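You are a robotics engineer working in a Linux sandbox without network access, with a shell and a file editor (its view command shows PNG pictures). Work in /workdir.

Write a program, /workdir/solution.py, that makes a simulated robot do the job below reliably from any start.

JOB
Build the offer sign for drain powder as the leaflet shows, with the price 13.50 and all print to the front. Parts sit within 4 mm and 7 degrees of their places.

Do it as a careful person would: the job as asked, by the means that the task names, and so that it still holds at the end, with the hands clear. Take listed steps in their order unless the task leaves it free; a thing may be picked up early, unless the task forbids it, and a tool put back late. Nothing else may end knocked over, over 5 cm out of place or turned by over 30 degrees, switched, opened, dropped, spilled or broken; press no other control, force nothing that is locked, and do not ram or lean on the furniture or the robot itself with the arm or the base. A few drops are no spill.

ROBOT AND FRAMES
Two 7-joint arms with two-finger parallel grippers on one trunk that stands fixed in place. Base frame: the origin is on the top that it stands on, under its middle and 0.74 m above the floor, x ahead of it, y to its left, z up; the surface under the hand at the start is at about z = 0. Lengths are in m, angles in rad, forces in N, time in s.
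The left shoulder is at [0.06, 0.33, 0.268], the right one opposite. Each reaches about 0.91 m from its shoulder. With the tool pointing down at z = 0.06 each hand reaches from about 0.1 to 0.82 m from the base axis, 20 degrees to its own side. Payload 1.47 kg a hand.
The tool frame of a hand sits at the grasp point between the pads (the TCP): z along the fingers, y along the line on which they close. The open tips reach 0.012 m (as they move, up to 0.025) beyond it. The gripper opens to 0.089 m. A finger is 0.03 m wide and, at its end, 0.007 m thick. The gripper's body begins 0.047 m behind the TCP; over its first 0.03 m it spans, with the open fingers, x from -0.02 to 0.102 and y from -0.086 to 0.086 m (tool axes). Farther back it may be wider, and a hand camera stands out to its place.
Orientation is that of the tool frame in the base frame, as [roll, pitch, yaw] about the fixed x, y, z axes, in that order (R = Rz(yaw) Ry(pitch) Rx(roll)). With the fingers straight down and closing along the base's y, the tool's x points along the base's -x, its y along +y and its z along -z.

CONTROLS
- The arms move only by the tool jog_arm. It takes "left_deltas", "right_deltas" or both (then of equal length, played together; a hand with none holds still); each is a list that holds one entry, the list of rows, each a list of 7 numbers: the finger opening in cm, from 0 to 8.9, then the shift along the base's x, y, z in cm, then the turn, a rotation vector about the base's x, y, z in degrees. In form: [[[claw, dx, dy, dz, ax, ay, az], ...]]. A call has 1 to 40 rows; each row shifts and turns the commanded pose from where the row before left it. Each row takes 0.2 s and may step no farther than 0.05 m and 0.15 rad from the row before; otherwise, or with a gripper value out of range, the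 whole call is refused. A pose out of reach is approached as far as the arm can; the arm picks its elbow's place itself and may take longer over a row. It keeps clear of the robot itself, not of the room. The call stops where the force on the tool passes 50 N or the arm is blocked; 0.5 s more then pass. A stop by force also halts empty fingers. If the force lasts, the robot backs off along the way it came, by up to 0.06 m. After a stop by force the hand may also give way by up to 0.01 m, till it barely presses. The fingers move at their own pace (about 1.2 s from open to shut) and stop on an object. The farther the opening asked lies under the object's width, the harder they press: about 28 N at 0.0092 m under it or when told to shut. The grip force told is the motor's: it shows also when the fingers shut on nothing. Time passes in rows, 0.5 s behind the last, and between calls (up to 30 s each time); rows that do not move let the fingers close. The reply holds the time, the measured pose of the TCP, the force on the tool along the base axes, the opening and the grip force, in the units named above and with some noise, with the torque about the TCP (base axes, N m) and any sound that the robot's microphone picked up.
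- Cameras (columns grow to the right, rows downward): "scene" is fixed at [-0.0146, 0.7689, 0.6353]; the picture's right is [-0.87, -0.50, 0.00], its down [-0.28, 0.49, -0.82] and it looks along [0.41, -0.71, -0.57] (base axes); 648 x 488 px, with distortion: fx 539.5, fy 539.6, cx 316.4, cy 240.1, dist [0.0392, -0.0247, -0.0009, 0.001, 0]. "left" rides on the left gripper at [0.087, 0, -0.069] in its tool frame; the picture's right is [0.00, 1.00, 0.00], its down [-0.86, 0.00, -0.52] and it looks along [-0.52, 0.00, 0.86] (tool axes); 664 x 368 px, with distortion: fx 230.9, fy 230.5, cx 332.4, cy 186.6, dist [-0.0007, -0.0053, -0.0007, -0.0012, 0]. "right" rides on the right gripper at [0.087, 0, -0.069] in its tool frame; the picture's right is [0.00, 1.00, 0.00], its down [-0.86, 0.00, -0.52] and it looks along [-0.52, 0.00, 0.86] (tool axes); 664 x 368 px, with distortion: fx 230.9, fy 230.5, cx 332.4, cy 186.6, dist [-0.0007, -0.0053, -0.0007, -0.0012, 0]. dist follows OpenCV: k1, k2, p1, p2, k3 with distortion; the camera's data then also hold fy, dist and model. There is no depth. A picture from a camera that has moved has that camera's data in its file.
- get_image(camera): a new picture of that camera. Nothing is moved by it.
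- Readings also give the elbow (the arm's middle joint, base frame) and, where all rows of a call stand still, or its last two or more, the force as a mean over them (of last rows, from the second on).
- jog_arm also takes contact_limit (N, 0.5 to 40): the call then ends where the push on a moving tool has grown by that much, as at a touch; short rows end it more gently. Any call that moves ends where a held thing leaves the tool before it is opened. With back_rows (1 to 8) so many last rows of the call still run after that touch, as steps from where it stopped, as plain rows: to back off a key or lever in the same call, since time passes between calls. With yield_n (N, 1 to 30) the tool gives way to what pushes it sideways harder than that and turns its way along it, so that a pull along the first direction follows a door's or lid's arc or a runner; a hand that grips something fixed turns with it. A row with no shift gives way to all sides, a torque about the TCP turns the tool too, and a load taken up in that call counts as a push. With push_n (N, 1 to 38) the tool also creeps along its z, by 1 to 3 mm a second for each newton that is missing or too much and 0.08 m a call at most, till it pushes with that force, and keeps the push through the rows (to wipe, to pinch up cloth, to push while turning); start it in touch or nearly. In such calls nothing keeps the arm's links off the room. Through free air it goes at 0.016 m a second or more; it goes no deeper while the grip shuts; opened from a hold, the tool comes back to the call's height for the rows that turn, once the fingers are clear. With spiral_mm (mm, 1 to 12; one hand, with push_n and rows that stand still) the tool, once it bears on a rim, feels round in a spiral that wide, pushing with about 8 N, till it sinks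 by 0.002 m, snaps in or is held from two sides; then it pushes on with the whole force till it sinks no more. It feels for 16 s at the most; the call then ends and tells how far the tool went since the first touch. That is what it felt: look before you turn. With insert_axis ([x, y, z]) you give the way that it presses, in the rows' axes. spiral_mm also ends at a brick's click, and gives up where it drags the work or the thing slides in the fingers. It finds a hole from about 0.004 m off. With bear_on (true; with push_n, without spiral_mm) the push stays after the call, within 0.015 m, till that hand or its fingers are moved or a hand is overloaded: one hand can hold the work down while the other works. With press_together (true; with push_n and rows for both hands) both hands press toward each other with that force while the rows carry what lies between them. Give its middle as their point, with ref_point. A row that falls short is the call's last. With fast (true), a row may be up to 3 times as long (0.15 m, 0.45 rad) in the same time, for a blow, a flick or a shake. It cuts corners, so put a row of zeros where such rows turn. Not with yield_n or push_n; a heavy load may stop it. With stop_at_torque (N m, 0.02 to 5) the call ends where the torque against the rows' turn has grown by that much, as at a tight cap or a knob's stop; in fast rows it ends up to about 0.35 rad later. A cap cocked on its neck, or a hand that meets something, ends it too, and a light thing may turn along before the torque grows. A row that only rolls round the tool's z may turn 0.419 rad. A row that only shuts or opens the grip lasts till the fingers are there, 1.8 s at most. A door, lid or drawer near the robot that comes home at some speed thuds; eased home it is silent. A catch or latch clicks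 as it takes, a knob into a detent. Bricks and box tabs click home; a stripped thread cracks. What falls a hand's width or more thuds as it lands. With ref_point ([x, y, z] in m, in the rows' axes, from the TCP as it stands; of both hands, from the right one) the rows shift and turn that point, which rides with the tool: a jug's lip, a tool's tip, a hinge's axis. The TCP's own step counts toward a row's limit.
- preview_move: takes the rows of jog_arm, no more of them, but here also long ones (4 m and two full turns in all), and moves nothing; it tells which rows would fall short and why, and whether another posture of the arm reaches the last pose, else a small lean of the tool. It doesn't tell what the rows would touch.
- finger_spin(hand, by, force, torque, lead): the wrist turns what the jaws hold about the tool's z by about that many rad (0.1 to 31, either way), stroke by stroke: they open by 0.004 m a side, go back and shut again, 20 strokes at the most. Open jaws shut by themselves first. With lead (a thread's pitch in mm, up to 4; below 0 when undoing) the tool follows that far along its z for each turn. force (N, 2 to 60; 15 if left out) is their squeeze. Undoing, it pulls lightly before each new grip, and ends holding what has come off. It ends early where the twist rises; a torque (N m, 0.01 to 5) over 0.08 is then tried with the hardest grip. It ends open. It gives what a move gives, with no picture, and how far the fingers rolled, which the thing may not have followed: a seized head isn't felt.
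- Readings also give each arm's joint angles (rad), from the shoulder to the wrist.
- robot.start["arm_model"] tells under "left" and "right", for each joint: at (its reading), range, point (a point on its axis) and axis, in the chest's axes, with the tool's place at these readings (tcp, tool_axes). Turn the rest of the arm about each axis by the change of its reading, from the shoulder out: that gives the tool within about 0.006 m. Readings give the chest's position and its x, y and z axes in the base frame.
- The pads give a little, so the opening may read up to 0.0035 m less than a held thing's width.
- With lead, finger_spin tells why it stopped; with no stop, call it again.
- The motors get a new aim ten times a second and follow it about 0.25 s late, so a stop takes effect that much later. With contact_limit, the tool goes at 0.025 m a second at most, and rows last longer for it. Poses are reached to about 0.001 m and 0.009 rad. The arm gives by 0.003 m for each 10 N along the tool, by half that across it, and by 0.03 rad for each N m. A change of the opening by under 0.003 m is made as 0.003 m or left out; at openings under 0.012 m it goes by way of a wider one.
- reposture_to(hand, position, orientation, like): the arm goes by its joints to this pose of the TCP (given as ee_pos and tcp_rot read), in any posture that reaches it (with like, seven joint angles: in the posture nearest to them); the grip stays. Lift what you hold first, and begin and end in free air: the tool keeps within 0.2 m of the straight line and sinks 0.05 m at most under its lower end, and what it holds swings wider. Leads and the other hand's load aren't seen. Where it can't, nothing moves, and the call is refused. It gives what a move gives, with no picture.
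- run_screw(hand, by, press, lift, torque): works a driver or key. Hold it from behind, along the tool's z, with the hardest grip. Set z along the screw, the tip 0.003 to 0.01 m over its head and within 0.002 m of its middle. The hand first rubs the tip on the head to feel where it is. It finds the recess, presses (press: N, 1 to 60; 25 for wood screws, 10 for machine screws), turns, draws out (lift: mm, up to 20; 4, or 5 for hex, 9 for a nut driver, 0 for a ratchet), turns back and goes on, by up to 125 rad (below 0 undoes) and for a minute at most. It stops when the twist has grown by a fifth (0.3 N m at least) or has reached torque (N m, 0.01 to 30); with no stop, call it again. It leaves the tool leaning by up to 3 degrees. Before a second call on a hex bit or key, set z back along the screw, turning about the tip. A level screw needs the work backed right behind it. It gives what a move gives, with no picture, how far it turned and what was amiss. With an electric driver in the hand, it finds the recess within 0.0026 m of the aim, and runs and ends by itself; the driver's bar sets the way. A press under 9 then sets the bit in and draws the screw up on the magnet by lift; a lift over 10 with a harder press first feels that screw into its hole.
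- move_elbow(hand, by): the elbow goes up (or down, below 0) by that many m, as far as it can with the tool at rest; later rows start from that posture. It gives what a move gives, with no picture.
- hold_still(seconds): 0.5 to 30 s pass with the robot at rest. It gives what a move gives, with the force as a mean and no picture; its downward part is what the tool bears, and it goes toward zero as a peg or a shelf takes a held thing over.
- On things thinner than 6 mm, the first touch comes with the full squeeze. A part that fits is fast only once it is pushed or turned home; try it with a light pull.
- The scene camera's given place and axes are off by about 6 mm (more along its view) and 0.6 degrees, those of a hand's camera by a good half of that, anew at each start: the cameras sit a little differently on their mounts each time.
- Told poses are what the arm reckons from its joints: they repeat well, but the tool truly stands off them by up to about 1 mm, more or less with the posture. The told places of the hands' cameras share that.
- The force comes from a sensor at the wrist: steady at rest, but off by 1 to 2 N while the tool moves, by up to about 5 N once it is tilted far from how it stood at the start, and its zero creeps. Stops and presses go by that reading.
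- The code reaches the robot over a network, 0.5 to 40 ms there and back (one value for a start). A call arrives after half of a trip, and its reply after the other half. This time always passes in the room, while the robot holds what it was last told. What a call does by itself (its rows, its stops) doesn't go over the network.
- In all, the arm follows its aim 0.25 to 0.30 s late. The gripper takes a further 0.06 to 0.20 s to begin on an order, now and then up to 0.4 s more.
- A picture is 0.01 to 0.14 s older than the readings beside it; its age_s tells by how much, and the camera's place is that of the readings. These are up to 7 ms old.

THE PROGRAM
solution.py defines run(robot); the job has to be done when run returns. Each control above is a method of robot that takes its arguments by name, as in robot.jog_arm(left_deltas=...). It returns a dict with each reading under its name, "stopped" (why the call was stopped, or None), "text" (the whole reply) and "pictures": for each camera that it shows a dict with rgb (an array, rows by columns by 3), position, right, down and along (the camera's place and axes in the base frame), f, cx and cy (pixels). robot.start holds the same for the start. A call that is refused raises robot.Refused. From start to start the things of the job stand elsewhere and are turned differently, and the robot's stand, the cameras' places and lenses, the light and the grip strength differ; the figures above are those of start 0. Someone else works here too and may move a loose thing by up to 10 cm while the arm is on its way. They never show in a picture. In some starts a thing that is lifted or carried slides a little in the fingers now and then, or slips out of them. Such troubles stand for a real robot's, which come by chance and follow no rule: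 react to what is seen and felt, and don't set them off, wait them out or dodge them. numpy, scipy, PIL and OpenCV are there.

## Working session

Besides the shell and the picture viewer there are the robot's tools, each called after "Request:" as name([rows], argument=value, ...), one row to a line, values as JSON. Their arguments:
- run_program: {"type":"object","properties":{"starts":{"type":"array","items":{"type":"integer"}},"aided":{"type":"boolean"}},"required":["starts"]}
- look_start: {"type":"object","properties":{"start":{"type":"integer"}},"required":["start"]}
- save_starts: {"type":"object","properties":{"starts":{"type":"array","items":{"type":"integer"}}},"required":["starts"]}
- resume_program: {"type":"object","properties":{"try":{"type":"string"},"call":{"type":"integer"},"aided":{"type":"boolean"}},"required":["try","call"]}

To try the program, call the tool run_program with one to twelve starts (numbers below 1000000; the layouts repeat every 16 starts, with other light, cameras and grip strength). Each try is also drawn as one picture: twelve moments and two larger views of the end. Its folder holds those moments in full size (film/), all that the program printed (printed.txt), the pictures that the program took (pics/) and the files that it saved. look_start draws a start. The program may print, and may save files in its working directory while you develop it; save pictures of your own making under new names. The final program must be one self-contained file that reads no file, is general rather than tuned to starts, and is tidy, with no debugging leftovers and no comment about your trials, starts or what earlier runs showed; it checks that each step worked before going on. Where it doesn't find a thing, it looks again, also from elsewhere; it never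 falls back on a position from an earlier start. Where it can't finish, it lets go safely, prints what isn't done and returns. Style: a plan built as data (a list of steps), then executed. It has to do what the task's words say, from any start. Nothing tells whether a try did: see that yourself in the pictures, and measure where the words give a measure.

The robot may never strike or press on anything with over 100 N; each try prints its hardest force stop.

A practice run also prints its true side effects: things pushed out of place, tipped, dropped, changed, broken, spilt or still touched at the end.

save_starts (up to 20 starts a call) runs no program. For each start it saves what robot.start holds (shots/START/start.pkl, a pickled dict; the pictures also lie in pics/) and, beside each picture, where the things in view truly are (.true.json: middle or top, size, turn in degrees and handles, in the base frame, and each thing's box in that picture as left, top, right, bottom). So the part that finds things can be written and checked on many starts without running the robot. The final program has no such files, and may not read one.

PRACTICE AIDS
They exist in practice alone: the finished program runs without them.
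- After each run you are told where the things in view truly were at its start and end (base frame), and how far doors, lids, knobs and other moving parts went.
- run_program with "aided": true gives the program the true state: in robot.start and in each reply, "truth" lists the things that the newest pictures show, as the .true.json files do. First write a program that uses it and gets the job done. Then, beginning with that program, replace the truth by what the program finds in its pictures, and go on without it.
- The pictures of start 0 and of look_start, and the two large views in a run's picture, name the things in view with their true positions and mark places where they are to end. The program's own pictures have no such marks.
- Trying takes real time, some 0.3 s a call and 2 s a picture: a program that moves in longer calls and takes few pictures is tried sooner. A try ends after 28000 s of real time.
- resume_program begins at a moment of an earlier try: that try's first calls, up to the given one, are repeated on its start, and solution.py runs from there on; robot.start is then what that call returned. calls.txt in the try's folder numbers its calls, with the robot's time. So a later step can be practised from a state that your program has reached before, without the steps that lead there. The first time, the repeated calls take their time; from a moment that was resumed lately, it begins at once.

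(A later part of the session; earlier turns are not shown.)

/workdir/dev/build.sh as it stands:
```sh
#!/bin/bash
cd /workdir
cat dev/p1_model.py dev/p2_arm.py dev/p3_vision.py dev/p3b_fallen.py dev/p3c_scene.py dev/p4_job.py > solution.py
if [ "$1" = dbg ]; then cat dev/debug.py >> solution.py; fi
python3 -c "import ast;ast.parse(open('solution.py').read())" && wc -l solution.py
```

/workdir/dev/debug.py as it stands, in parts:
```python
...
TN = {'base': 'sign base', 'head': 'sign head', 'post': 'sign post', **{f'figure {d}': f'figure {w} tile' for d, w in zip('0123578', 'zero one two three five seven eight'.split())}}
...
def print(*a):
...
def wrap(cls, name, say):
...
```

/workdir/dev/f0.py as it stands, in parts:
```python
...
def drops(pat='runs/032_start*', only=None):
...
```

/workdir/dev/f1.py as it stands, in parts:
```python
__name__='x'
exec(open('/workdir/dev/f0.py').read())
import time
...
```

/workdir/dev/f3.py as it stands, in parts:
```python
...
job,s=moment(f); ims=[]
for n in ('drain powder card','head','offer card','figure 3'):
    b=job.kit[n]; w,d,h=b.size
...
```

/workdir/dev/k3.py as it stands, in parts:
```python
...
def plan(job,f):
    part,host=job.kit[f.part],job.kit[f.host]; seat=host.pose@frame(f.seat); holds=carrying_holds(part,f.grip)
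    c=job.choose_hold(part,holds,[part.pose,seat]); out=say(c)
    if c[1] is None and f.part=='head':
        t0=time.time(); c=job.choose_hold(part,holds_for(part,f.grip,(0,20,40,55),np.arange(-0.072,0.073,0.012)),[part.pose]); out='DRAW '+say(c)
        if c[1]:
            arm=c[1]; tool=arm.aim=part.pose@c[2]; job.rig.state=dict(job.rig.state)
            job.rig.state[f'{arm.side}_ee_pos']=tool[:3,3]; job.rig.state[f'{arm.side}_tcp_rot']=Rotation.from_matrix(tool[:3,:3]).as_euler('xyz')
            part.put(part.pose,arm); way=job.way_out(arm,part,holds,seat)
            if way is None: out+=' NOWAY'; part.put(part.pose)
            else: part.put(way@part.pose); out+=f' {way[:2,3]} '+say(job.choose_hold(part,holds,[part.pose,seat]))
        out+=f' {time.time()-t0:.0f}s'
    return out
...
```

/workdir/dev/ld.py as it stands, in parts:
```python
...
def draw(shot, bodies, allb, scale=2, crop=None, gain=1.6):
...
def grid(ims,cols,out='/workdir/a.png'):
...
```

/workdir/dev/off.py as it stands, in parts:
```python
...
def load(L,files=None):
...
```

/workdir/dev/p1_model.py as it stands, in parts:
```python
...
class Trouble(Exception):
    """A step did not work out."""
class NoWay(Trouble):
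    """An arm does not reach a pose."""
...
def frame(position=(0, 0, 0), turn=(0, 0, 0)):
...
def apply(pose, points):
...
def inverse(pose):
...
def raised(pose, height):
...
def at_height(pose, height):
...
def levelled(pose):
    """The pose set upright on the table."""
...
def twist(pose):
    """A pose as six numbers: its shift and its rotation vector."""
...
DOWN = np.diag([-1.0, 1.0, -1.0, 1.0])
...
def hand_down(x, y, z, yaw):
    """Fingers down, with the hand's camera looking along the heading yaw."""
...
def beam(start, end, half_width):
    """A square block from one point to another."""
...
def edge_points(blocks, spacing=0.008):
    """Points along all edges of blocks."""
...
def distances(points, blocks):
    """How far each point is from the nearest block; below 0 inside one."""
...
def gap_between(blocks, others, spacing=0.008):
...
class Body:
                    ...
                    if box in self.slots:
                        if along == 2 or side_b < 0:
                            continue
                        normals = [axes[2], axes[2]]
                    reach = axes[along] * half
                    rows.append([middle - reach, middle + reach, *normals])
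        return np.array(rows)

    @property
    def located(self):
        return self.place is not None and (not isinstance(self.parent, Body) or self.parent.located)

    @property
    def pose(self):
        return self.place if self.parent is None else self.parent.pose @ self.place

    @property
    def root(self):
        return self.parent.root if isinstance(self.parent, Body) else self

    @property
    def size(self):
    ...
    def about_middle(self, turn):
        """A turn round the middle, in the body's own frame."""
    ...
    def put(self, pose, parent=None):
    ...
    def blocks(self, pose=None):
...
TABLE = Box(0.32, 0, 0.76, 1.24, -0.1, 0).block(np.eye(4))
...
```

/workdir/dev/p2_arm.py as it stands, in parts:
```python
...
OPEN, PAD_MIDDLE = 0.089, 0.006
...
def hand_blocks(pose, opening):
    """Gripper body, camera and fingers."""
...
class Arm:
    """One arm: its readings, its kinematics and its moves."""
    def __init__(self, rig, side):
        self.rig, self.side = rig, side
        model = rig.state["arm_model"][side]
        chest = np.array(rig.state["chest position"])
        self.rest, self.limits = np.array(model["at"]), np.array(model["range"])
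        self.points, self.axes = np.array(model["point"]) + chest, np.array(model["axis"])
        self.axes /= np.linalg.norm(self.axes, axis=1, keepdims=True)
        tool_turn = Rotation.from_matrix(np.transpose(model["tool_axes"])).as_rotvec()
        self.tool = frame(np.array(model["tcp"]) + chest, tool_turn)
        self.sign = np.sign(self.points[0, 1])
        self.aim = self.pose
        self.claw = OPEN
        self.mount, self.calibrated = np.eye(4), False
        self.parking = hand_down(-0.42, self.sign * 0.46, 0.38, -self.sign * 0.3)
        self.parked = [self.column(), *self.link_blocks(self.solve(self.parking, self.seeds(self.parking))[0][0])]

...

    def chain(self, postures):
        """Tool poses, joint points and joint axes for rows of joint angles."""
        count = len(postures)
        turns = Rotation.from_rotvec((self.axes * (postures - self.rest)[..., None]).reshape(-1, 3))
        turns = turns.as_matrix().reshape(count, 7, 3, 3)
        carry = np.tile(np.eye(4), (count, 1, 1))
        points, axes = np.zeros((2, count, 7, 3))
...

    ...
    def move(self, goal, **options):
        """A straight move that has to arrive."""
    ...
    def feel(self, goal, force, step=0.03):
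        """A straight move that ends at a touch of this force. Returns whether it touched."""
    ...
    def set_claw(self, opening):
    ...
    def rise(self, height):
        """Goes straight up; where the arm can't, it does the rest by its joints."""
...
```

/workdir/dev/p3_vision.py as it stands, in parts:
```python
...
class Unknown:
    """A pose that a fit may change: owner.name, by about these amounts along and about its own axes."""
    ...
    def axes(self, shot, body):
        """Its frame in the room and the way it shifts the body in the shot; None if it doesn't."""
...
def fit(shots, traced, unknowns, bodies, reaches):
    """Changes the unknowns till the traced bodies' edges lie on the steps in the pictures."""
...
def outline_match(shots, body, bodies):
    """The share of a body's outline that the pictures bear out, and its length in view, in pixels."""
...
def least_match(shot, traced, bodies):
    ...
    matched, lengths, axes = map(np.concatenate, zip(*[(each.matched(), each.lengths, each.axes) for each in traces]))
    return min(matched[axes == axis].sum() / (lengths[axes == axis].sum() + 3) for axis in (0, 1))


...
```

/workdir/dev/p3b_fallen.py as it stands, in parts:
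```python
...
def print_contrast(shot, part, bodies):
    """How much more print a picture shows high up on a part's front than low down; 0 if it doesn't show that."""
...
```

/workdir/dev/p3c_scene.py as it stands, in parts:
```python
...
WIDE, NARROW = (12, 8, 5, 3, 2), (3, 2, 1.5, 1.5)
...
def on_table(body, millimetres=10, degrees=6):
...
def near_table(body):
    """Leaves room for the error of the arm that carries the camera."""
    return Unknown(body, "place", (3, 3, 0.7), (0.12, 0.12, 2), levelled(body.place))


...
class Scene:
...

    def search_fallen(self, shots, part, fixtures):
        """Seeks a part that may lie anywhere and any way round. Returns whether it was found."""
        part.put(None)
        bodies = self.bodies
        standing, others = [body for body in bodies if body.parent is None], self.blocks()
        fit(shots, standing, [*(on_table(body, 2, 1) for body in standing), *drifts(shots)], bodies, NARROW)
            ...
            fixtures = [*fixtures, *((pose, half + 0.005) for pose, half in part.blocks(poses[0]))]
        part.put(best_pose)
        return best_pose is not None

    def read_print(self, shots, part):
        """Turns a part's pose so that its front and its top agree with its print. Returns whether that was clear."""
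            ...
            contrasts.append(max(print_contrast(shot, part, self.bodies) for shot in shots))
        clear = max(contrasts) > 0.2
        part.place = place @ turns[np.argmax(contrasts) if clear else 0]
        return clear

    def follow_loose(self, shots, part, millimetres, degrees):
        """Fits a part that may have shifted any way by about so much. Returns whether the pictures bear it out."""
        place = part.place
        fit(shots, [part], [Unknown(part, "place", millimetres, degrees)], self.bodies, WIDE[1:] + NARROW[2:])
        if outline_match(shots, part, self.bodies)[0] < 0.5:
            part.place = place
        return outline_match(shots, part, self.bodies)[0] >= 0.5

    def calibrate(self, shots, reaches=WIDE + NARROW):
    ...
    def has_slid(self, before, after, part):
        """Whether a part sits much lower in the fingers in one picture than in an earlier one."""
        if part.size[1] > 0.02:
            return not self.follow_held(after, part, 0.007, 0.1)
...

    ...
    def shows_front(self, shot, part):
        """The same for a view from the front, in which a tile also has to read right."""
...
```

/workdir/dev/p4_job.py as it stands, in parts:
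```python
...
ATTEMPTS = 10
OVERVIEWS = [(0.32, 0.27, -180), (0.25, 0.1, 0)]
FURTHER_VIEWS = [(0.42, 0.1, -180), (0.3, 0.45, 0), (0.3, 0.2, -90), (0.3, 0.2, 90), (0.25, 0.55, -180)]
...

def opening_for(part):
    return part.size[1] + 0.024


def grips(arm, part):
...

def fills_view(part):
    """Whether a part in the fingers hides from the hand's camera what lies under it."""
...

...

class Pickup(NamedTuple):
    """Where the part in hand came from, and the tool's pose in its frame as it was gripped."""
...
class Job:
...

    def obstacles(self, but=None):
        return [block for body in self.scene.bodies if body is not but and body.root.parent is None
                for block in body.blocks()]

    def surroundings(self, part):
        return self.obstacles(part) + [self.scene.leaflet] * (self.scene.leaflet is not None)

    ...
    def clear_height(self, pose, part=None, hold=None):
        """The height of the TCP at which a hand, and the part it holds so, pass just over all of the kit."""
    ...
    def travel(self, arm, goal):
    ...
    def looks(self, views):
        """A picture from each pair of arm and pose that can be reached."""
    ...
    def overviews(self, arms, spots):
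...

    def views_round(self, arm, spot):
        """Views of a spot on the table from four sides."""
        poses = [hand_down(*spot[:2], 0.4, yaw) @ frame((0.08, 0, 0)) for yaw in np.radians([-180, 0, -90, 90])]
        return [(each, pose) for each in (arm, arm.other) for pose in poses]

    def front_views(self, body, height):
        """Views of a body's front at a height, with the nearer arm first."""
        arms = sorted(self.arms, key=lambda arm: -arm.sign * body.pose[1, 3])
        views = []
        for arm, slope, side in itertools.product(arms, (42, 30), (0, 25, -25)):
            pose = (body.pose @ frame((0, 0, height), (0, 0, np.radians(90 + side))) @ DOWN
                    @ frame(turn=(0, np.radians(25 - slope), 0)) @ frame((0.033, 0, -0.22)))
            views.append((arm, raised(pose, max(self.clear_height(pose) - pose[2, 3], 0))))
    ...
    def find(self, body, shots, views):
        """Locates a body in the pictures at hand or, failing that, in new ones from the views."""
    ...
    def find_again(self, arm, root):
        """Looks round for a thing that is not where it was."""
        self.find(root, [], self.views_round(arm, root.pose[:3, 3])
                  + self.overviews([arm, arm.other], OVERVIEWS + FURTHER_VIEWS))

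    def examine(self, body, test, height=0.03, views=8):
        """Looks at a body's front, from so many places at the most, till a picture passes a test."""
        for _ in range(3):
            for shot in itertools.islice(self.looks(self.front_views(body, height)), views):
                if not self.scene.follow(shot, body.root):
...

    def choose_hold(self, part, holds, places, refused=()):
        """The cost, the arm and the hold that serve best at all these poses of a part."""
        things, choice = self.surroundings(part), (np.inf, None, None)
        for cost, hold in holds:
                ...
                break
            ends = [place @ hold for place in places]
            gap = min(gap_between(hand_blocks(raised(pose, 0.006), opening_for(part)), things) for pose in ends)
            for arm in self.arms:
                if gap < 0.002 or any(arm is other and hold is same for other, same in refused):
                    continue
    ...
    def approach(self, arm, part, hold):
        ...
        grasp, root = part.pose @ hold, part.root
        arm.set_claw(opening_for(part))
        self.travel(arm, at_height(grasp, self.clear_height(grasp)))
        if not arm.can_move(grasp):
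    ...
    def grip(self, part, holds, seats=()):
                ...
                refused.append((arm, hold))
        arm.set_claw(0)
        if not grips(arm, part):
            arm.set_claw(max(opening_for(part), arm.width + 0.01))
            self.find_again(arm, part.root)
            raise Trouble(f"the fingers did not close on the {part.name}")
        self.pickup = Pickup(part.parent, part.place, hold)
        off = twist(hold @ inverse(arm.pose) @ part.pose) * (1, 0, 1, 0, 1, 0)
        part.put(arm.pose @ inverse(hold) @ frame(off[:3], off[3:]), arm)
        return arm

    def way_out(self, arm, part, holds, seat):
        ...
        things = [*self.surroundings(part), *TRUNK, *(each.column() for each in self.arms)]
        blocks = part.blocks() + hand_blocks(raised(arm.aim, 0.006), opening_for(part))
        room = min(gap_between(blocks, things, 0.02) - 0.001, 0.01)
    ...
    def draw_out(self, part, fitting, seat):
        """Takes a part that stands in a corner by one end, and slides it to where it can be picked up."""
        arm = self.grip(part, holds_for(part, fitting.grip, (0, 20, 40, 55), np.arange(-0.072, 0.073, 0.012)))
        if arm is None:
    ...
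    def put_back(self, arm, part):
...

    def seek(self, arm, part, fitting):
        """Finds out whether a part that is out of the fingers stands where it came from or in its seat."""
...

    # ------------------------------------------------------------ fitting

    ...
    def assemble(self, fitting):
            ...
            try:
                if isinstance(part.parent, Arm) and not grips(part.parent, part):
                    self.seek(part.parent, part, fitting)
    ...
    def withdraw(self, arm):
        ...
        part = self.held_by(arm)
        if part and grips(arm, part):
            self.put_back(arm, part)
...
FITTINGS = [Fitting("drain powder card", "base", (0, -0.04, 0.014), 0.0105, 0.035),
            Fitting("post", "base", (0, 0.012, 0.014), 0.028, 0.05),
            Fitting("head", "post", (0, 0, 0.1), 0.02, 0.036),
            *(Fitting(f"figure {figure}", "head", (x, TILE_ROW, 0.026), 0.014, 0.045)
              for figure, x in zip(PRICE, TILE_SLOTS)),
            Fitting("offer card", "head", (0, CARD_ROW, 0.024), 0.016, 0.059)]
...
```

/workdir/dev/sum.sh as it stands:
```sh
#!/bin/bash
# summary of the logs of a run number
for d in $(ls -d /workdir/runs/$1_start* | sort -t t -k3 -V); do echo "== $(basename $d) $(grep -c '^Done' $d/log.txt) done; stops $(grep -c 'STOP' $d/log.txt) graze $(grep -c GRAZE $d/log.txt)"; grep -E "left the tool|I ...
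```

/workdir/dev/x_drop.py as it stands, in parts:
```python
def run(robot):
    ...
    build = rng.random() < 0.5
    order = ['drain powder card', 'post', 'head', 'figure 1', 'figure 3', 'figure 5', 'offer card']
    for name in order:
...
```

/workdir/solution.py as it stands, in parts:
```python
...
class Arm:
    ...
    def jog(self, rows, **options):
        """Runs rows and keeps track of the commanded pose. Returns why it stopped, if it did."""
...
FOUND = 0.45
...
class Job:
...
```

```bash
cd /workdir
mkdir -p dev/old4; cp dev/p[1-4]*.py dev/debug.py dev/old4/
python3 - <<'E'
import re
def sub(path, old, new, count=1):
    s=open(path).read(); assert s.count(old)>=1, (path, old); 
    if count==1: assert s.count(old)==1, (path, old, s.count(old))
    open(path,'w').write(s.replace(old,new))
A='dev/p2_arm.py'; J='dev/p4_job.py'; S='dev/p3c_scene.py'; V='dev/p3_vision.py'; M='dev/p1_model.py'
sub(A,"        self.claw = OPEN\n","        self.claw, self.span = OPEN, 0\n")
sub(A,'''    def chain(self, postures):''','''    @property
    def loaded(self):
        """Whether the fingers are as far apart as what they last closed on is thick."""
        return max(self.span - 0.004, 0.001) < self.width < self.span + 0.002

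    def chain(self, postures):''')
sub(M,'''    @property
    def middle(self):''','''    @property
    def thick(self):
        return self.size[1] > 0.02

    @property
    def middle(self):''')
sub(V,"for axis in (0, 1))\n","\n               for axis in (0, 1 if traced[0].thick else 2))\n")
sub(V,"+ 3) \n","+ 3)\n")
sub(S,"if part.size[1] > 0.02:","if part.thick:")
sub(S,'''    return Unknown(body, "place", (3, 3, 0.7), (0.12, 0.12, 2), levelled(body.place))''',
 '''    return Unknown(body, "place", (3 if body.thick else 0.3, 3, 0.7), (0.12, 0.12, 2), levelled(body.place))''')
s=open(J).read()
a=s.index('def opening_for(part):'); b=s.index('class Pickup(')
s=s[:a]+'''WIDEST_GRIP, RUN_UP = 0.07, 0.08
TABLE_SPOTS = np.array([(x, y, 0) for x in (0.2, 0.48) for y in (-0.45, -0.15, 0.15, 0.45)])


def span_of(part, hold):
    return np.abs(hold[:3, 1]) @ part.size


def opening_for(span):
    return span + (0.024 if span < 0.02 else 0.018)


def holds_for(size, grip, pitches, shifts):
    """Ways to take a box by its front and back, as the tool's pose in its frame, with a cost; cheapest first."""
    width, _, height = size
    holds = []
    for pitch, shift, flip in itertools.product(np.radians(pitches), shifts, (0, np.pi)):
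        if abs(shift) <= max(width / 2 - 0.012, 0):
            depth = min(grip - 0.019 * np.cos(pitch) - 0.016 * np.sin(pitch), 0.04 - 0.04 * pitch)
            pads = frame((shift, 0, height - depth), (0, 0, flip)) @ DOWN @ frame(turn=(0, pitch, 0))
            holds.append((3 * pitch + 25 * abs(shift) + (25 * shift) ** 2, pads @ frame((0, 0, -PAD_MIDDLE))))
    return sorted(holds, key=lambda each: each[0])


def carrying_holds(part, grip):
    """A thick part is too heavy to be carried by anything but its middle."""
    return holds_for(part.size, grip, (0, 15, 30, 40), (0,) if part.thick else (0, 0.012, -0.012, 0.03, -0.03))


def rests(part):
    """The poses in which a part lies squarely on the table over the origin, with its size along the room's axes."""
    for turn in Rotation.create_group("O"):
        size = np.abs(turn.as_matrix()) @ part.size
        if turn.as_matrix()[1].sum() > 0:
            yield frame((0, 0, size[2] / 2), turn.as_rotvec()) @ frame(-part.middle), size


def best_rest(part, hold):
    """The rest in which a hold can leave a part nearest to upright: the quarter turns still to go, and its pose."""
    best = np.inf, None
    for rest, _ in rests(part):
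        turns = round(1 - rest[2, 2] + abs(rest[2, 1]) * (part.size[0] > WIDEST_GRIP))
        if turns < best[0] and (rest @ hold)[2, 2] < -0.49:
            lows = [edge_points([block], 1)[:, 2].min() for block in hand_blocks(rest @ hold, 0)]
            if min(lows) > -0.001 and min(lows[:2]) > 0.012:
                best = turns, rest
    return best


def turning_holds(part):
    """Ways to take a part from any side. They cost by the turns that they leave to go, their span and their lever."""
    holds = []
    for rest, size in rests(part):
        shifts = (0, 0.012, -0.012, 0.02, -0.02, 0.04, -0.04)
        for cost, hold in holds_for(size, min(size[2] - 0.0005, 0.036), (0, 25, 45, 60), shifts):
            hold = inverse(rest) @ hold
            lever = np.linalg.norm(apply(hold, (0, 0, PAD_MIDDLE)) - part.middle) * part.size.prod()
            if size[1] < WIDEST_GRIP:
                holds.append((cost + 10 * best_rest(part, hold)[0] + 40 * size[1] + 6e5 * lever, hold))
    return sorted(holds, key=lambda each: each[0])


'''+s[b:]
s=s.replace('\n\n\nWIDEST_GRIP','\nWIDEST_GRIP')
s=s.replace('fills_view(part)','part.thick')
s=s.replace('''    def obstacles(self, but=None):
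        return [block for body in self.scene.bodies if body is not but and body.root.parent is None
                for block in body.blocks()]

''','').replace('self.obstacles(','self.scene.blocks(')
open(J,'w').write(s)
sub(J,'''    def views_round(self, arm, spot):
        """Views of a spot on the table from four sides."""
        poses = [hand_down(*spot[:2], 0.4, yaw) @ frame((0.08, 0, 0)) for yaw in np.radians([-180, 0, -90, 90])]
        return [(each, pose) for each in (arm, arm.other) for pose in poses]

    def front_views(self, body, height):
        """Views of a body's front at a height, with the nearer arm first."""
        arms = sorted(self.arms, key=lambda arm: -arm.sign * body.pose[1, 3])
        views = []
        for arm, slope, side in itertools.product(arms, (42, 30), (0, 25, -25)):
            pose = (body.pose @ frame((0, 0, height), (0, 0, np.radians(90 + side))) @ DOWN
''','''    def nearer_first(self, spot):
        return sorted(self.arms, key=lambda arm: -arm.sign * spot[1])

    def views_round(self, spot, height):
        """Views from a height of a spot on the table, from four sides."""
        return [(arm, hand_down(*spot[:2], height, yaw) @ frame((0.4 * height - 0.08, 0, 0)))
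                for arm in self.nearer_first(spot) for yaw in np.radians([-180, 0, -90, 90])]

    def front_views(self, place, height):
        """Views of the front of what stands at a place, at a height."""
        views = []
        for arm, slope, side in itertools.product(self.nearer_first(place[:3, 3]), (42, 30), (0, 25, -25)):
            pose = (place @ frame((0, 0, height), (0, 0, np.radians(90 + side))) @ DOWN
''')
sub(J,'''        self.find(root, [], self.views_round(arm, root.pose[:3, 3])
                  + self.overviews([arm, arm.other], OVERVIEWS + FURTHER_VIEWS))
''','''        if not root.thick:
            return self.recover(root)
        self.find(root, [], self.views_round(root.pose[:3, 3], 0.4)
                  + self.overviews([arm, arm.other], OVERVIEWS + FURTHER_VIEWS))
''')
sub(J,"self.front_views(body, height)), views)","self.front_views(body.pose, height)), views)")
sub(J,'''    def choose_hold(self, part, holds, places, refused=()):
        """The cost, the arm and the hold that serve best at all these poses of a part."""
''','''    def choose_hold(self, part, holds, places, refused=(), run_up=0):
        """The cost, the arm and the hold that serve best at all these poses of a part.
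        With a run-up, the hand comes down so far behind the first and goes on along its fingers."""
''')
sub(J,'''            gap = min(gap_between(hand_blocks(raised(pose, 0.006), opening_for(part)), things) for pose in ends)
''','''            way = [raised(ends[0] @ frame((0, 0, -run_up)), lift) for lift in (0, 0.05, 0.1) if run_up]
            gap = min(gap_between(hand_blocks(raised(pose, 0.006), opening_for(span_of(part, hold))), [*things, TABLE])
                      for pose in ends + way)
''')
sub(J,'''        arm.set_claw(opening_for(part))
        self.travel(arm, at_height(grasp, self.clear_height(grasp)))''','''        arm.set_claw(opening_for(span_of(part, hold)))
        self.travel(arm, at_height(grasp, self.clear_height(grasp)))''')
sub(J,'''        arm.set_claw(0)
        if not grips(arm, part):
            arm.set_claw(max(opening_for(part), arm.width + 0.01))
            self.find_again(arm, part.root)
            raise Trouble(f"the fingers did not close on the {part.name}")
        self.pickup = Pickup(part.parent, part.place, hold)
        off = twist(hold @ inverse(arm.pose) @ part.pose) * (1, 0, 1, 0, 1, 0)
        part.put(arm.pose @ inverse(hold) @ frame(off[:3], off[3:]), arm)
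        return arm
''','''        if not self.close_on(arm, part, hold):
            self.find_again(arm, part.root)
            raise Trouble(f"the fingers did not close on the {part.name}")
        return arm

    def close_on(self, arm, part, hold):
        """Shuts the fingers, and opens them again unless they have the part. Returns whether they have."""
        arm.span = span_of(part, hold)
        arm.set_claw(0)
        if not arm.loaded:
            arm.set_claw(min(max(opening_for(arm.span), arm.width + 0.01), OPEN))
            return False
        self.pickup = Pickup(part.parent, part.place, hold)
        off = twist(inverse(arm.pose) @ part.pose @ hold) * (1, 0, 1, 0, 1, 0)
        part.put(arm.pose @ frame(off[:3], off[3:]) @ inverse(hold), arm)
        return True
''')
sub(J,"hand_blocks(raised(arm.aim, 0.006), opening_for(part))","hand_blocks(raised(arm.aim, 0.006), opening_for(arm.span))")
sub(J,"holds_for(part, fitting.grip, (0, 20","holds_for(part.size, fitting.grip, (0, 20")
sub(J,'''        if not grips(arm, part):
            raise Trouble(f"the {part.name} has left''','''        if not arm.loaded:
            raise Trouble(f"the {part.name} has left''')
sub(J,'''        arm.set_claw(opening_for(part))
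        part.parent, part.place = parent, place''','''        arm.set_claw(opening_for(arm.span))
        part.parent, part.place = parent, place''')
s=open(J).read()
a=s.index('    def seek(self'); b=s.index('    # ------------------------------------------------------------ fitting')
s=s[:a]+'''    # ------------------------------------------------------------ after a fall

    def seek(self, arm, part, fitting):
        """Finds a part that is out of the fingers where it came from or in its seat, or else recovers it."""
        home, seat, spot = self.pickup[:2], (self.kit[fitting.host], frame(fitting.seat)), arm.pose[:3, 3]
        near_home = np.linalg.norm(spot[:2] - (self.pickup.pose @ self.pickup.hold)[:2, 3]) < 0.03
        part.parent, part.place = home
        arm.rise(self.clear_height(arm.pose))
        arm.set_claw(OPEN)
        for part.parent, part.place in [home, seat] if near_home else [seat, home]:
            if part.parent and self.examine(part, lambda shot: self.scene.shows_front(shot, part), views=3):
                return
        part.put(None)
        self.recover(part, spot)

    def circle(self, part):
        """Pictures of a part from its four sides, however it lies."""
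        middle, level = apply(part.pose, part.middle), part.pose[:2, np.abs(part.pose[2, :3]).argmin()]
        sides = [frame(middle, (0, 0, np.arctan2(*level[::-1]) + k * np.pi / 2)) for k in range(4)]
        return [shot for side in sides for shot in itertools.islice(self.looks(self.front_views(side, 0)), 1)]

    def find_fallen(self, part, spot):
        """Looks for a part where it is thought to be, round a spot, then all over the table. Returns close views."""
        spots = iter([spot, *sorted(TABLE_SPOTS, key=lambda each: np.linalg.norm(each - spot))])
        while not (part.located and self.scene.follow_loose(shots := self.circle(part), part)):
            part.put(None)
            spot = next(spots, None)
            if spot is None:
                raise Trouble(f"the {part.name} has fallen and is not to be found")
            self.scene.search_fallen(list(itertools.islice(self.looks(self.views_round(spot, 0.3)), 4)), part)
        return shots

    def open_place(self, arm, part, hold):
        """A pose in the open, in the best rest, at which an arm can set a part down."""
        rest, spots = best_rest(part, hold)[1], np.mgrid[0.22:0.55:0.04, -0.4:0.41:0.04, 0:1].reshape(3, -1).T
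        room = np.minimum(distances(spots, self.surroundings(part)), 0.17)
        for spot in spots[np.argsort(0.2 * np.linalg.norm(spots - (0.35, 0, 0), axis=1) - room)[:60:6]]:
            places = [frame(spot, (0, 0, yaw)) @ rest for yaw in np.radians(np.arange(0, 360, 45))]
            costs = [self.choose_hold(part, [(0, hold)], [place], [(arm.other, hold)])[0] for place in places]
            if min(costs) < 3:
                return places[np.argmin(costs)]
        raise NoWay(f"the {arm.side} hand finds no room for the {part.name}")

    def turn_over(self, arm, part, hold):
        """Takes a part as it lies and sets it down in the open, as near to upright as the hold allows."""
        place, grasp, opening = self.open_place(arm, part, hold), part.pose @ hold, opening_for(span_of(part, hold))
        start = grasp @ frame((0, 0, -RUN_UP))
        arm.set_claw(opening)
        self.travel(arm, at_height(start, self.clear_height(start)))
        arm.move(start, contact_limit=6)
        if not arm.feel(grasp @ frame((0, 0, -0.01)), 6):
            arm.feel(grasp, 3, 0.0015)
        if not self.close_on(arm, part, hold) or arm.feel(raised(arm.aim, 0.005), 12) or arm.feel(start, 12):
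            arm.set_claw(opening)
            part.put(grasp @ inverse(hold))
            arm.move(start, contact_limit=12)
            raise Trouble("it did not come along")
        self.pickup = Pickup(None, place, inverse(part.place))
        self.put_back(arm, part)

    def recover(self, part, spot=None):
        """Finds a fallen part and, a quarter turn at a time, stands it upright on the table."""
        holds, tried = turning_holds(part), []
        for _ in range(ATTEMPTS):
            shots = self.find_fallen(part, part.pose[:3, 3] if part.located else spot)
            if self.scene.read_print(shots, part) and part.pose[2, 2] > 0.995 and part.pose[2, 3] < 0.004:
                return self.scene.settle(shots, part)
            steep = [(cost, hold) for cost, hold in holds if (part.pose @ hold)[2, 2] < -0.45 and np.isfinite(cost)]
            _, arm, hold = self.choose_hold(part, steep, [part.pose], tried, RUN_UP)
            if arm is None:
                break
            tried.append((arm, hold))
            try:
                self.turn_over(arm, part, hold)
            except Trouble as trouble:
                print(f"While standing the {part.name} up: {trouble}.")
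                if part.parent is arm and arm.loaded:
                    self.put_back(arm, part)
                elif part.parent is arm:
                    spot = arm.pose[:3, 3]
                    part.put(None)
                    arm.set_claw(OPEN)
        part.put(None)
        raise Trouble(f"the {part.name} has fallen and no hand gets it upright")

'''+s[b:]
s=s.replace('not grips(part.parent, part)','not part.parent.loaded').replace('part and grips(arm, part)','part and arm.loaded')
open(J,'w').write(s)
sub(S,'''    def search_fallen(self, shots, part, fixtures):
        """Seeks a part that may lie anywhere and any way round. Returns whether it was found."""
        part.put(None)
        bodies = self.bodies
''','''    def search_fallen(self, shots, part):
        """Seeks a part that may lie anywhere and any way round; it is located afterwards if it was found."""
        if len(shots) < 2:
            return
        bodies, fixtures = self.bodies, [beam(foot, foot + (0, 0, 0.03), 0.09)
                                         for foot in (arm.points[0] * (1, 1, 0) for arm in shots[0].tools)]
        if self.leaflet is not None:
            fixtures.append((self.leaflet[0], self.leaflet[1] + (0.02, 0.015, 0.01)))
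''')
sub(S,'''        part.put(best_pose)
        return best_pose is not None
''','''        part.put(best_pose)
''')
sub(S,'''        clear = max(contrasts) > 0.2
        part.place = place @ turns[np.argmax(contrasts) if clear else 0]
        return clear

    def follow_loose(self, shots, part, millimetres, degrees):
        """Fits a part that may have shifted any way by about so much. Returns whether the pictures bear it out."""
        place = part.place
        fit(shots, [part], [Unknown(part, "place", millimetres, degrees)], self.bodies, WIDE[1:] + NARROW[2:])
        if outline_match(shots, part, self.bodies)[0] < 0.5:
            part.place = place
        return outline_match(shots, part, self.bodies)[0] >= 0.5
''','''        clear = max(contrasts) > 0.15 and part.name != "post"
        part.place = place @ turns[np.argmax(contrasts if clear else [(place @ turn)[2, 2] for turn in turns])]
        return clear or part.name == "post"

    def follow_loose(self, shots, part):
        """Fits a part that may have shifted a little, any way. Returns whether the pictures bear it out."""
        place, best = part.place, (0, None)
        for reaches in (NARROW, WIDE[1:] + NARROW[2:]):
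            part.place = place
            fit(shots, [part], [Unknown(part, "place", 3, 4)], self.bodies, reaches)
            match, in_view = outline_match(shots, part, self.bodies)
            best = max(best, (match * (in_view > 100), part.place), key=lambda each: each[0])
        part.place = best[1]
        return best[0] > 0.6

    def settle(self, shots, part):
        """Fits a part that stands upright on the table."""
        part.put(levelled(part.pose))
        fit(shots, [part], [on_table(part, 2, 2)], self.bodies, NARROW)
''')
E
grep -n "grips(\|opening_for(part)\|fills_view" dev/p*.py | grep -v probe2; dev/build.sh dbg; sed -n 1,30p dev/off.py
```

```text
1881 solution.py
import pickle,sys,time,glob,os,numpy as np
exec(open('/workdir/dev/p1_model.py').read()+open('/workdir/dev/p2_arm.py').read()+open('/workdir/dev/p3_vision.py').read())
np.set_printoptions(precision=2,suppress=True,linewidth=200)
class R: pass
NAMES={'sign base':'base','sign head':'head','card holder':'card holder','figure holder':'figure holder','post holder':'post holder'}
def load(L,files=None):
    files=files or [f'/workdir/data/{L}/{s}{k}.pkl' for s in('right','left') for k in range(5)]
    rig=None; shots={}; truth={}
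    for f in files:
        d=pickle.load(open(f,'rb'))
        if rig is None: r=R(); r.start=d['state']; rig=Rig(r)
        rig.state=d['state']; n=os.path.basename(f)[:-4]
        shots[n]=Shot(d['pic'],rig.arms['right' if 'right' in n else 'left'])
        truth.update({t['name']:t for t in d['state'].get('truth',[])})
    return rig,shots,truth
def true_pose(t): return frame((*t['centre'][:2],0),(0,0,np.radians(t['yaw'])))
def err(b,t):
    return np.r_[(b.pose[:2,3]-t['centre'][:2])*1000,(np.degrees(heading(b.pose))-t['yaw']+180)%360-180]
def overlay(shot,traced,bodies,sc=2,reach=1.5,robot=False):
    im=cv2.resize((255*(shot.lens['rgb'][:,:,::-1]/255.)**.7).astype(np.uint8),None,fx=sc,fy=sc,interpolation=cv2.INTER_CUBIC)
    if robot:
        for p,h in shot.robot:
            for e in Body('x',[Box(0,0,*(2*h[:2]),-h[2],h[2])]).edges:
                px,dp=shot.project(apply(p,np.linspace(e[0],e[1],30)))
                for a in px[dp>.01]: cv2.circle(im,tuple(np.round((a+.5)*sc-.5).astype(int)),0,(255,255,0),-1)
    for b in traced:
        t=trace(shot,b,bodies,reach); q=shot.project(apply(shot.pose_of(b),t.points))[0]
        for a,e,s in zip(q,t.errors(),t.strengths): cv2.circle(im,tuple(np.round((a+.5)*sc-.5).astype(int)),1,(0,255,0) if abs(e)<.5 and s>0 else (255,0,255),-1)
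    return im[::-1,::-1].copy()
def grid(ims,cols,out='/workdir/a.png'):
```

```bash
cd /workdir; ls /tmp/fallen_* | wc -l; mkdir -p data/fallen; cp /tmp/fallen_* data/fallen/; cat > dev/r1.py <<'E'
__name__='x'
exec(open('/workdir/dev/f0.py').read())
import time
Arm.can_move=lambda s,g: True
for d,job,part,spot,shots,t,earlier in drops(sys.argv[1]):
    f=f'/workdir/data/fallen/fallen_{d}_{part.name}.pkl'
    if 'card' in part.name or not os.path.exists(f): continue
    part.put(pickle.load(open(f,'rb'))); t0=time.time(); holds=turning_holds(part); out=[]
    if part.name=='post' and part.pose[2,2]<0: part.place=part.place@part.about_middle((np.pi,0,0))
    for step in range(4):
        if part.pose[2,2]>.995 and part.pose[2,3]<.004:
            fi=next(f for f in FITTINGS if f.part==part.name); host=job.kit[fi.host]
            seat=host.pose@frame(fi.seat) if host.located and host.root.name=='base' else job.kit['base'].pose@frame((0,0,.12))
            c=job.choose_hold(part,carrying_holds(part,fi.grip),[part.pose,seat]); out.append(f'std {c[0]:.1f}'); break
        steep=[(c,h) for c,h in holds if (part.pose@h)[2,2]<-.45 and np.isfinite(c)]
        c,arm,hold=job.choose_hold(part,steep,[part.pose],[],RUN_UP)
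        if arm is None: out.append('NOHOLD'); break
        try: place=job.open_place(arm,part,hold)
        except NoWay: out.append('NOPLACE'); break
        out.append(f"{c:.0f}{arm.side[0]} w{span_of(part,hold)*1000:.0f} p{np.degrees(np.arccos(-(part.pose@hold)[2,2])):.0f}>{np.degrees(np.arccos(-(place@hold)[2,2])):.0f} n{best_rest(part,hold)[0]}")
        part.put(place)
    print(d,part.name[:4]+part.name[-1],*out,f'{time.time()-t0:.0f}s',sep='|'); part.put(None)
E
(OMP_NUM_THREADS=1 python3 dev/r1.py 'runs/032_start1*' > /tmp/o1 2>&1 &  OMP_NUM_THREADS=1 python3 dev/r1.py 'runs/032_start[3-9]' > /tmp/o2 2>&1; wait); cat /tmp/o1 /tmp/o2
```

```text
43
/workdir/dev/r1.py:20: RuntimeWarning: invalid value encountered in arccos
  out.append(f"{c:.0f}{arm.side[0]} w{span_of(part,hold)*1000:.0f} p{np.degrees(np.arccos(-(part.pose@hold)[2,2])):.0f}>{np.degrees(np.arccos(-(place@hold)[2,2])):.0f} n{best_rest(part,hold)[0]}")
1|postt|5r w12 p38>45 n0|std 0.0|2s
1|headd|22l w40 p45>45 n1|6r w34 p45>45 n0|std 0.0|4s
1|figu1|2r w5 p25>25 n0|std 0.0|1s
1|figu3|5l w34 p47>45 n0|std 0.0|1s
1|figu5|12r w34 p22>0 n1|5l w34 p45>45 n0|std 0.0|2s
10|postt|4r w20 p44>45 n0|std 0.0|1s
10|headd|std 0.0|1s
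10|figu1|4r w5 p44>45 n0|std 0.0|1s
10|figu3|12l w34 p2>0 n1|12l w34 p0>0 n1|12l w34 p0>0 n1|12l w34 p0>0 n1|2s
10|figu5|13r w66 p31>nan n1|12l w34 p0>0 n1|7l w34 p60>30 n0|std 0.0|3s
12|figu1|5r w34 p46>45 n0|std 0.0|1s
12|figu3|std 2.4|1s
12|figu5|std 1.6|1s
/workdir/dev/r1.py:20: RuntimeWarning: invalid value encountered in arccos
  out.append(f"{c:.0f}{arm.side[0]} w{span_of(part,hold)*1000:.0f} p{np.degrees(np.arccos(-(part.pose@hold)[2,2])):.0f}>{np.degrees(np.arccos(-(place@hold)[2,2])):.0f} n{best_rest(part,hold)[0]}")
3|figu1|14r w34 p27>25 n1|6r w34 p45>45 n0|std 0.0|3s
3|figu3|12r w34 p3>0 n1|7r w34 p60>30 n0|std 0.0|2s
3|figu5|13l w66 p6>0 n1|6r w34 p45>45 n0|std 0.0|2s
4|postt|5r w20 p45>45 n0|std 0.0|1s
4|figu1|12l w34 p4>0 n1|5l w34 p45>45 n0|std 0.0|2s
4|figu3|11l w34 p4>0 n1|5l w34 p45>45 n0|std 0.0|2s
4|figu5|std 0.0|1s
6|figu1|4r w5 p60>30 n0|std 0.2|1s
6|figu3|12l w5 p1>nan n1|11l w5 pnan>nan n1|11l w5 pnan>nan n1|11l w5 pnan>nan n1|5s
6|figu5|6l w34 p46>45 n0|std 0.6|1s
8|figu1|14l w66 p8>nan n1|5l w34 p45>45 n0|std 0.0|2s
8|figu3|NOHOLD|1s
8|figu5|NOHOLD|1s
9|postt|4r w12 p51>45 n0|std 2.1|2s
9|headd|std 1.0|1s
9|figu1|12r w34 p19>0 n1|5l w34 p45>45 n0|std 0.4|2s
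9|figu3|0l w5 p0>0 n0|std 0.3|1s
9|figu5|13r w66 p5>nan n1|7l w34 p45>45 n0|std 0.3|2s
```

```bash
cd /workdir; python3 - <<'E'
def sub(path, old, new):
    s=open(path).read(); assert s.count(old)==1, (path, old, s.count(old))
    open(path,'w').write(s.replace(old,new))
J='dev/p4_job.py'
sub(J,'''    def open_place(self, arm, part, hold):
        """A pose in the open, in the best rest, at which an arm can set a part down."""
''','''    def open_place(self, arm, part, hold, holds):
        """A pose in the open, in the best rest, where an arm can set a part down and one of the holds takes it on."""
''')
sub(J,'''            if min(costs) < 3:
                return places[np.argmin(costs)]
''','''            costs = [cost + (self.choose_hold(part, holds, [place], (), RUN_UP)[0] if cost < 3 else np.inf)
                     for cost, place in zip(costs, places)]
            if min(costs) < 10 * max(turns, 1):
                return places[np.argmin(costs)]
''')
sub(J,'''        rest, spots = best_rest(part, hold)[1], np.mgrid[0.22:0.55:0.04, -0.4:0.41:0.04, 0:1].reshape(3, -1).T
''','''        turns, rest = best_rest(part, hold)
        spots = np.mgrid[0.22:0.55:0.04, -0.4:0.41:0.04, 0:1].reshape(3, -1).T
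''')
sub(J,'''            ends = [place @ hold for place in places]
''','''            ends = [place @ hold for place in places]
            if ends[0][2, 2] > -0.45:
                continue
''')
sub(J,'''            steep = [(cost, hold) for cost, hold in holds if (part.pose @ hold)[2, 2] < -0.45 and np.isfinite(cost)]
            _, arm, hold = self.choose_hold(part, steep, [part.pose], tried, RUN_UP)
''','''            _, arm, hold = self.choose_hold(part, holds, [part.pose], tried, RUN_UP)
''')
sub(J,"self.turn_over(arm, part, hold)\n","self.turn_over(arm, part, hold, self.open_place(arm, part, hold, holds))\n")
sub(J,'''    def turn_over(self, arm, part, hold):
        """Takes a part as it lies and sets it down in the open, as near to upright as the hold allows."""
        place, grasp, opening = self.open_place(arm, part, hold), part.pose @ hold, opening_for(span_of(part, hold))
''','''    def turn_over(self, arm, part, hold, place):
        """Takes a part as it lies and sets it down in another pose."""
        grasp, opening = part.pose @ hold, opening_for(span_of(part, hold))
''')
sub('dev/r1.py',"job.open_place(arm,part,hold)","job.open_place(arm,part,hold,holds)")
sub('dev/r1.py',"np.arccos(-(place@hold)[2,2])","np.arccos(min(1,-(place@hold)[2,2]))")
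sub('dev/r1.py',"np.arccos(-(part.pose@hold)[2,2])","np.arccos(min(1,-(part.pose@hold)[2,2]))")
sub('dev/r1.py',"out.append('NOHOLD')","out.append(f'NOHOLD {apply(part.pose,part.middle)*1000} base {(apply(inverse(job.kit[\"base\"].pose)@part.pose,part.middle))*1000}')")
E
(OMP_NUM_THREADS=1 python3 dev/r1.py 'runs/032_start1*' > /tmp/o1 2>&1 &  OMP_NUM_THREADS=1 python3 dev/r1.py 'runs/032_start[3-9]' > /tmp/o2 2>&1; wait); cat /tmp/o1 /tmp/o2 | grep -E "n1|NO|rror|line"
cat > /tmp/v.py <<'E'
__name__='x'
exec(open('/workdir/dev/f0.py').read())
ims=[]
for d,job,part,spot,shots,t,earlier in drops('runs/032_start8',['figure 3','figure 5']):
    part.put(pickle.load(open(f'/workdir/data/fallen/fallen_{d}_{part.name}.pkl','rb')))
    ims+=[draw(s,[part],job.scene.bodies,1,gain=1.2)[::-1,::-1] for s in shots[:2]]; part.put(None)
grid(ims,2)
E
python3 /tmp/v.py
```

```text
1|headd|22l w40 p45>45 n1|5l w34 p45>45 n0|std 0.0|6s
1|figu5|12r w34 p22>0 n1|5l w34 p45>45 n0|std 0.0|5s
10|figu3|12l w34 p2>0 n1|5l w34 p45>45 n0|std 0.0|5s
10|figu5|13r w66 p31>0 n1|5l w34 p45>45 n0|std 0.0|5s
3|figu1|14r w34 p27>25 n1|5r w34 p45>45 n0|std 0.0|4s
3|figu3|12r w34 p3>0 n1|5r w34 p45>45 n0|std 0.0|5s
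3|figu5|13l w66 p6>0 n1|5r w34 p45>45 n0|std 0.0|4s
4|figu1|12l w34 p4>0 n1|5l w34 p45>45 n0|std 0.0|5s
4|figu3|11l w34 p4>0 n1|5l w34 p45>45 n0|std 0.0|5s
6|figu3|12l w5 p1>0 n1|4l w5 p60>30 n0|std 0.2|8s
8|figu1|14l w66 p8>0 n1|5l w34 p45>45 n0|std 0.0|5s
8|figu3|NOHOLD [310.7 127.5   3.5] base [-77.3  90.5   3.6]|1s
8|figu5|NOHOLD [264.1 177.7   3.3] base [-127.5   44.     3.4]|1s
9|figu1|12r w34 p19>0 n1|5l w34 p45>45 n0|std 0.3|5s
9|figu5|13r w66 p5>0 n1|5l w34 p45>45 n0|std 0.3|5s
```

View /workdir/a.png

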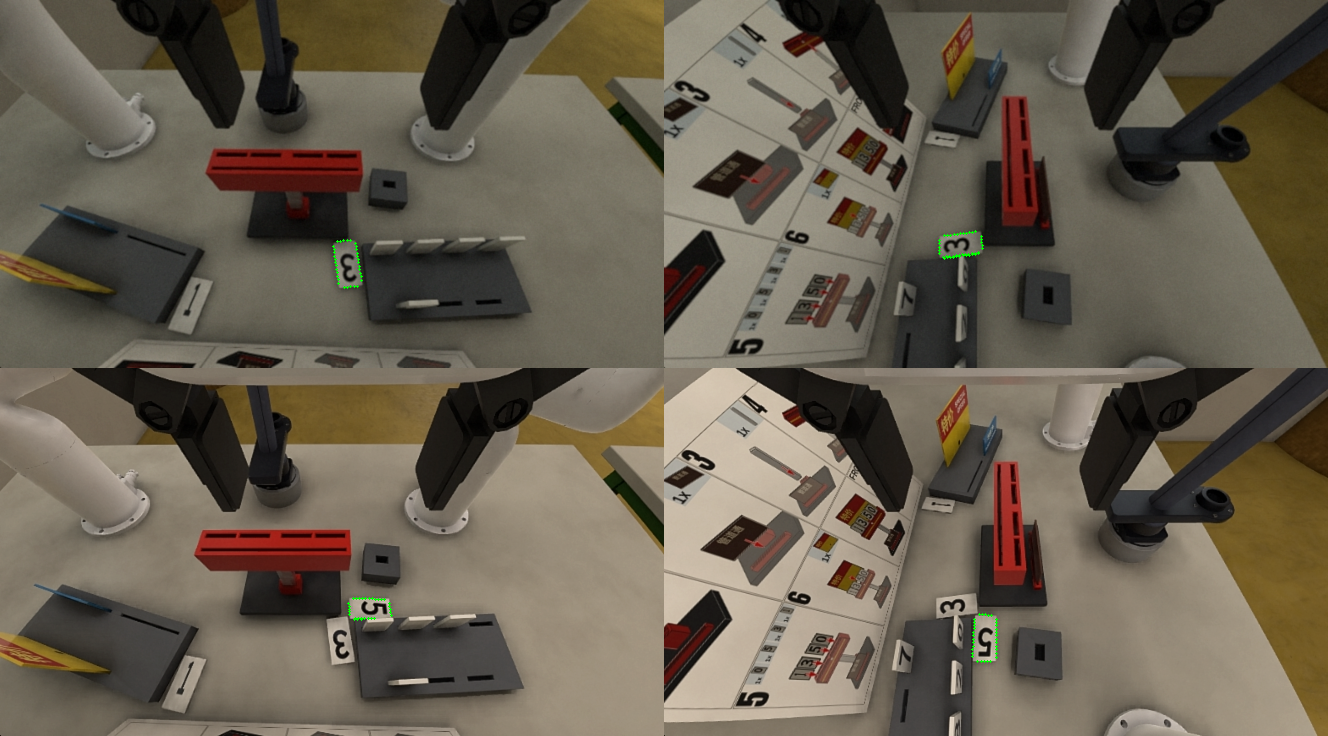

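```bash
cd /workdir; cat > dev/x_inject.py <<'E'

# ======== deliberate drops
_insert = Job.insert
ODDS = {'post': .4, 'head': 1, 'figure 1': 1, 'figure 3': 1, 'figure 5': .5, 'figure 0': .3}
def insert(self, part, f):
    if not hasattr(self, 'rng'):
        self.rng = np.random.default_rng(int(abs(self.rig.robot.start['pictures']['left']['rgb'].sum())))
    rng = self.rng
    if rng.random() < ODDS.pop(part.name, 0):
        arm = part.parent
        way = (self.kit[f.host].pose[:3, 3] - arm.aim[:3, 3]) * (1, 1, 0)
        pose = raised(frame(way * rng.uniform(0.05, 0.9)) @ arm.aim, 0.055)
        self.travel(arm, pose @ frame(turn=(0, rng.uniform(0, .2), rng.uniform(-.3, .3))) @ frame(turn=(rng.uniform(-.3, .3) * part.thick, 0, 0)))
        arm.claw = part.size[1] + 0.02
        for _ in range(2):
            if arm.width < arm.claw - .005: arm.jog([[arm.claw * 100, *(way / np.linalg.norm(way) * 2.5), 0, 0, 0]] * 2)
        raise Trouble('INJECTED')
    return _insert(self, part, f)
Job.insert = insert
E
cat >> dev/debug.py <<'E'
def lie(job, b):
    if not b.located: return 'NOT FOUND'
    t = {t['name']: t for t in job.rig.state.get('truth', [])}.get(TN.get(b.name, b.name)); c = apply(b.pose, b.middle)
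    return f"{b.name} at {c * 1000} up {b.pose[2, :3]}" + (f" err {(c - t['centre']) * 1000} tilt {np.degrees(np.arccos(np.clip(b.pose[2, 2], -1, 1))):.0f}/{t['tilt']}" if t else ' unseen')
wrap(Scene, 'search_fallen', lambda s, r, shots, b: 'REC ' + lie(JOB, b))
wrap(Scene, 'follow_loose', lambda s, r, shots, b: f'REC {r} {len(shots)} shots {outline_match(shots, b, s.bodies)[0]:.2f}')
wrap(Scene, 'read_print', lambda s, r, shots, b: f'REC {r} {max([0] + [print_contrast(x, b, s.bodies) for x in shots]):.2f} ' + lie(JOB, b))
_turn_over = Job.turn_over
def turn_over(self, arm, part, hold, place):
    pitch = lambda p: np.degrees(np.arccos(min(1, -(p @ hold)[2, 2])))
    print(f'   [{self.rig.n}] turn_over REC {arm.side} w{span_of(part, hold) * 1000:.0f} pitch {pitch(part.pose):.0f}>{pitch(place):.0f} to {apply(place, part.middle) * 1000} up {place[2, :3]}')
    return _turn_over(self, arm, part, hold, place)
Job.turn_over = turn_over
wrap(Job, 'close_on', lambda s, r, arm, part, hold: f'{r} w {arm.width}')
E
sed -i 's/|not clear"/|not clear|REC|close_on False"/' dev/sum.sh
dev/build.sh dbg; cat dev/x_inject.py >> solution.py
```

```text
1899 solution.py
```

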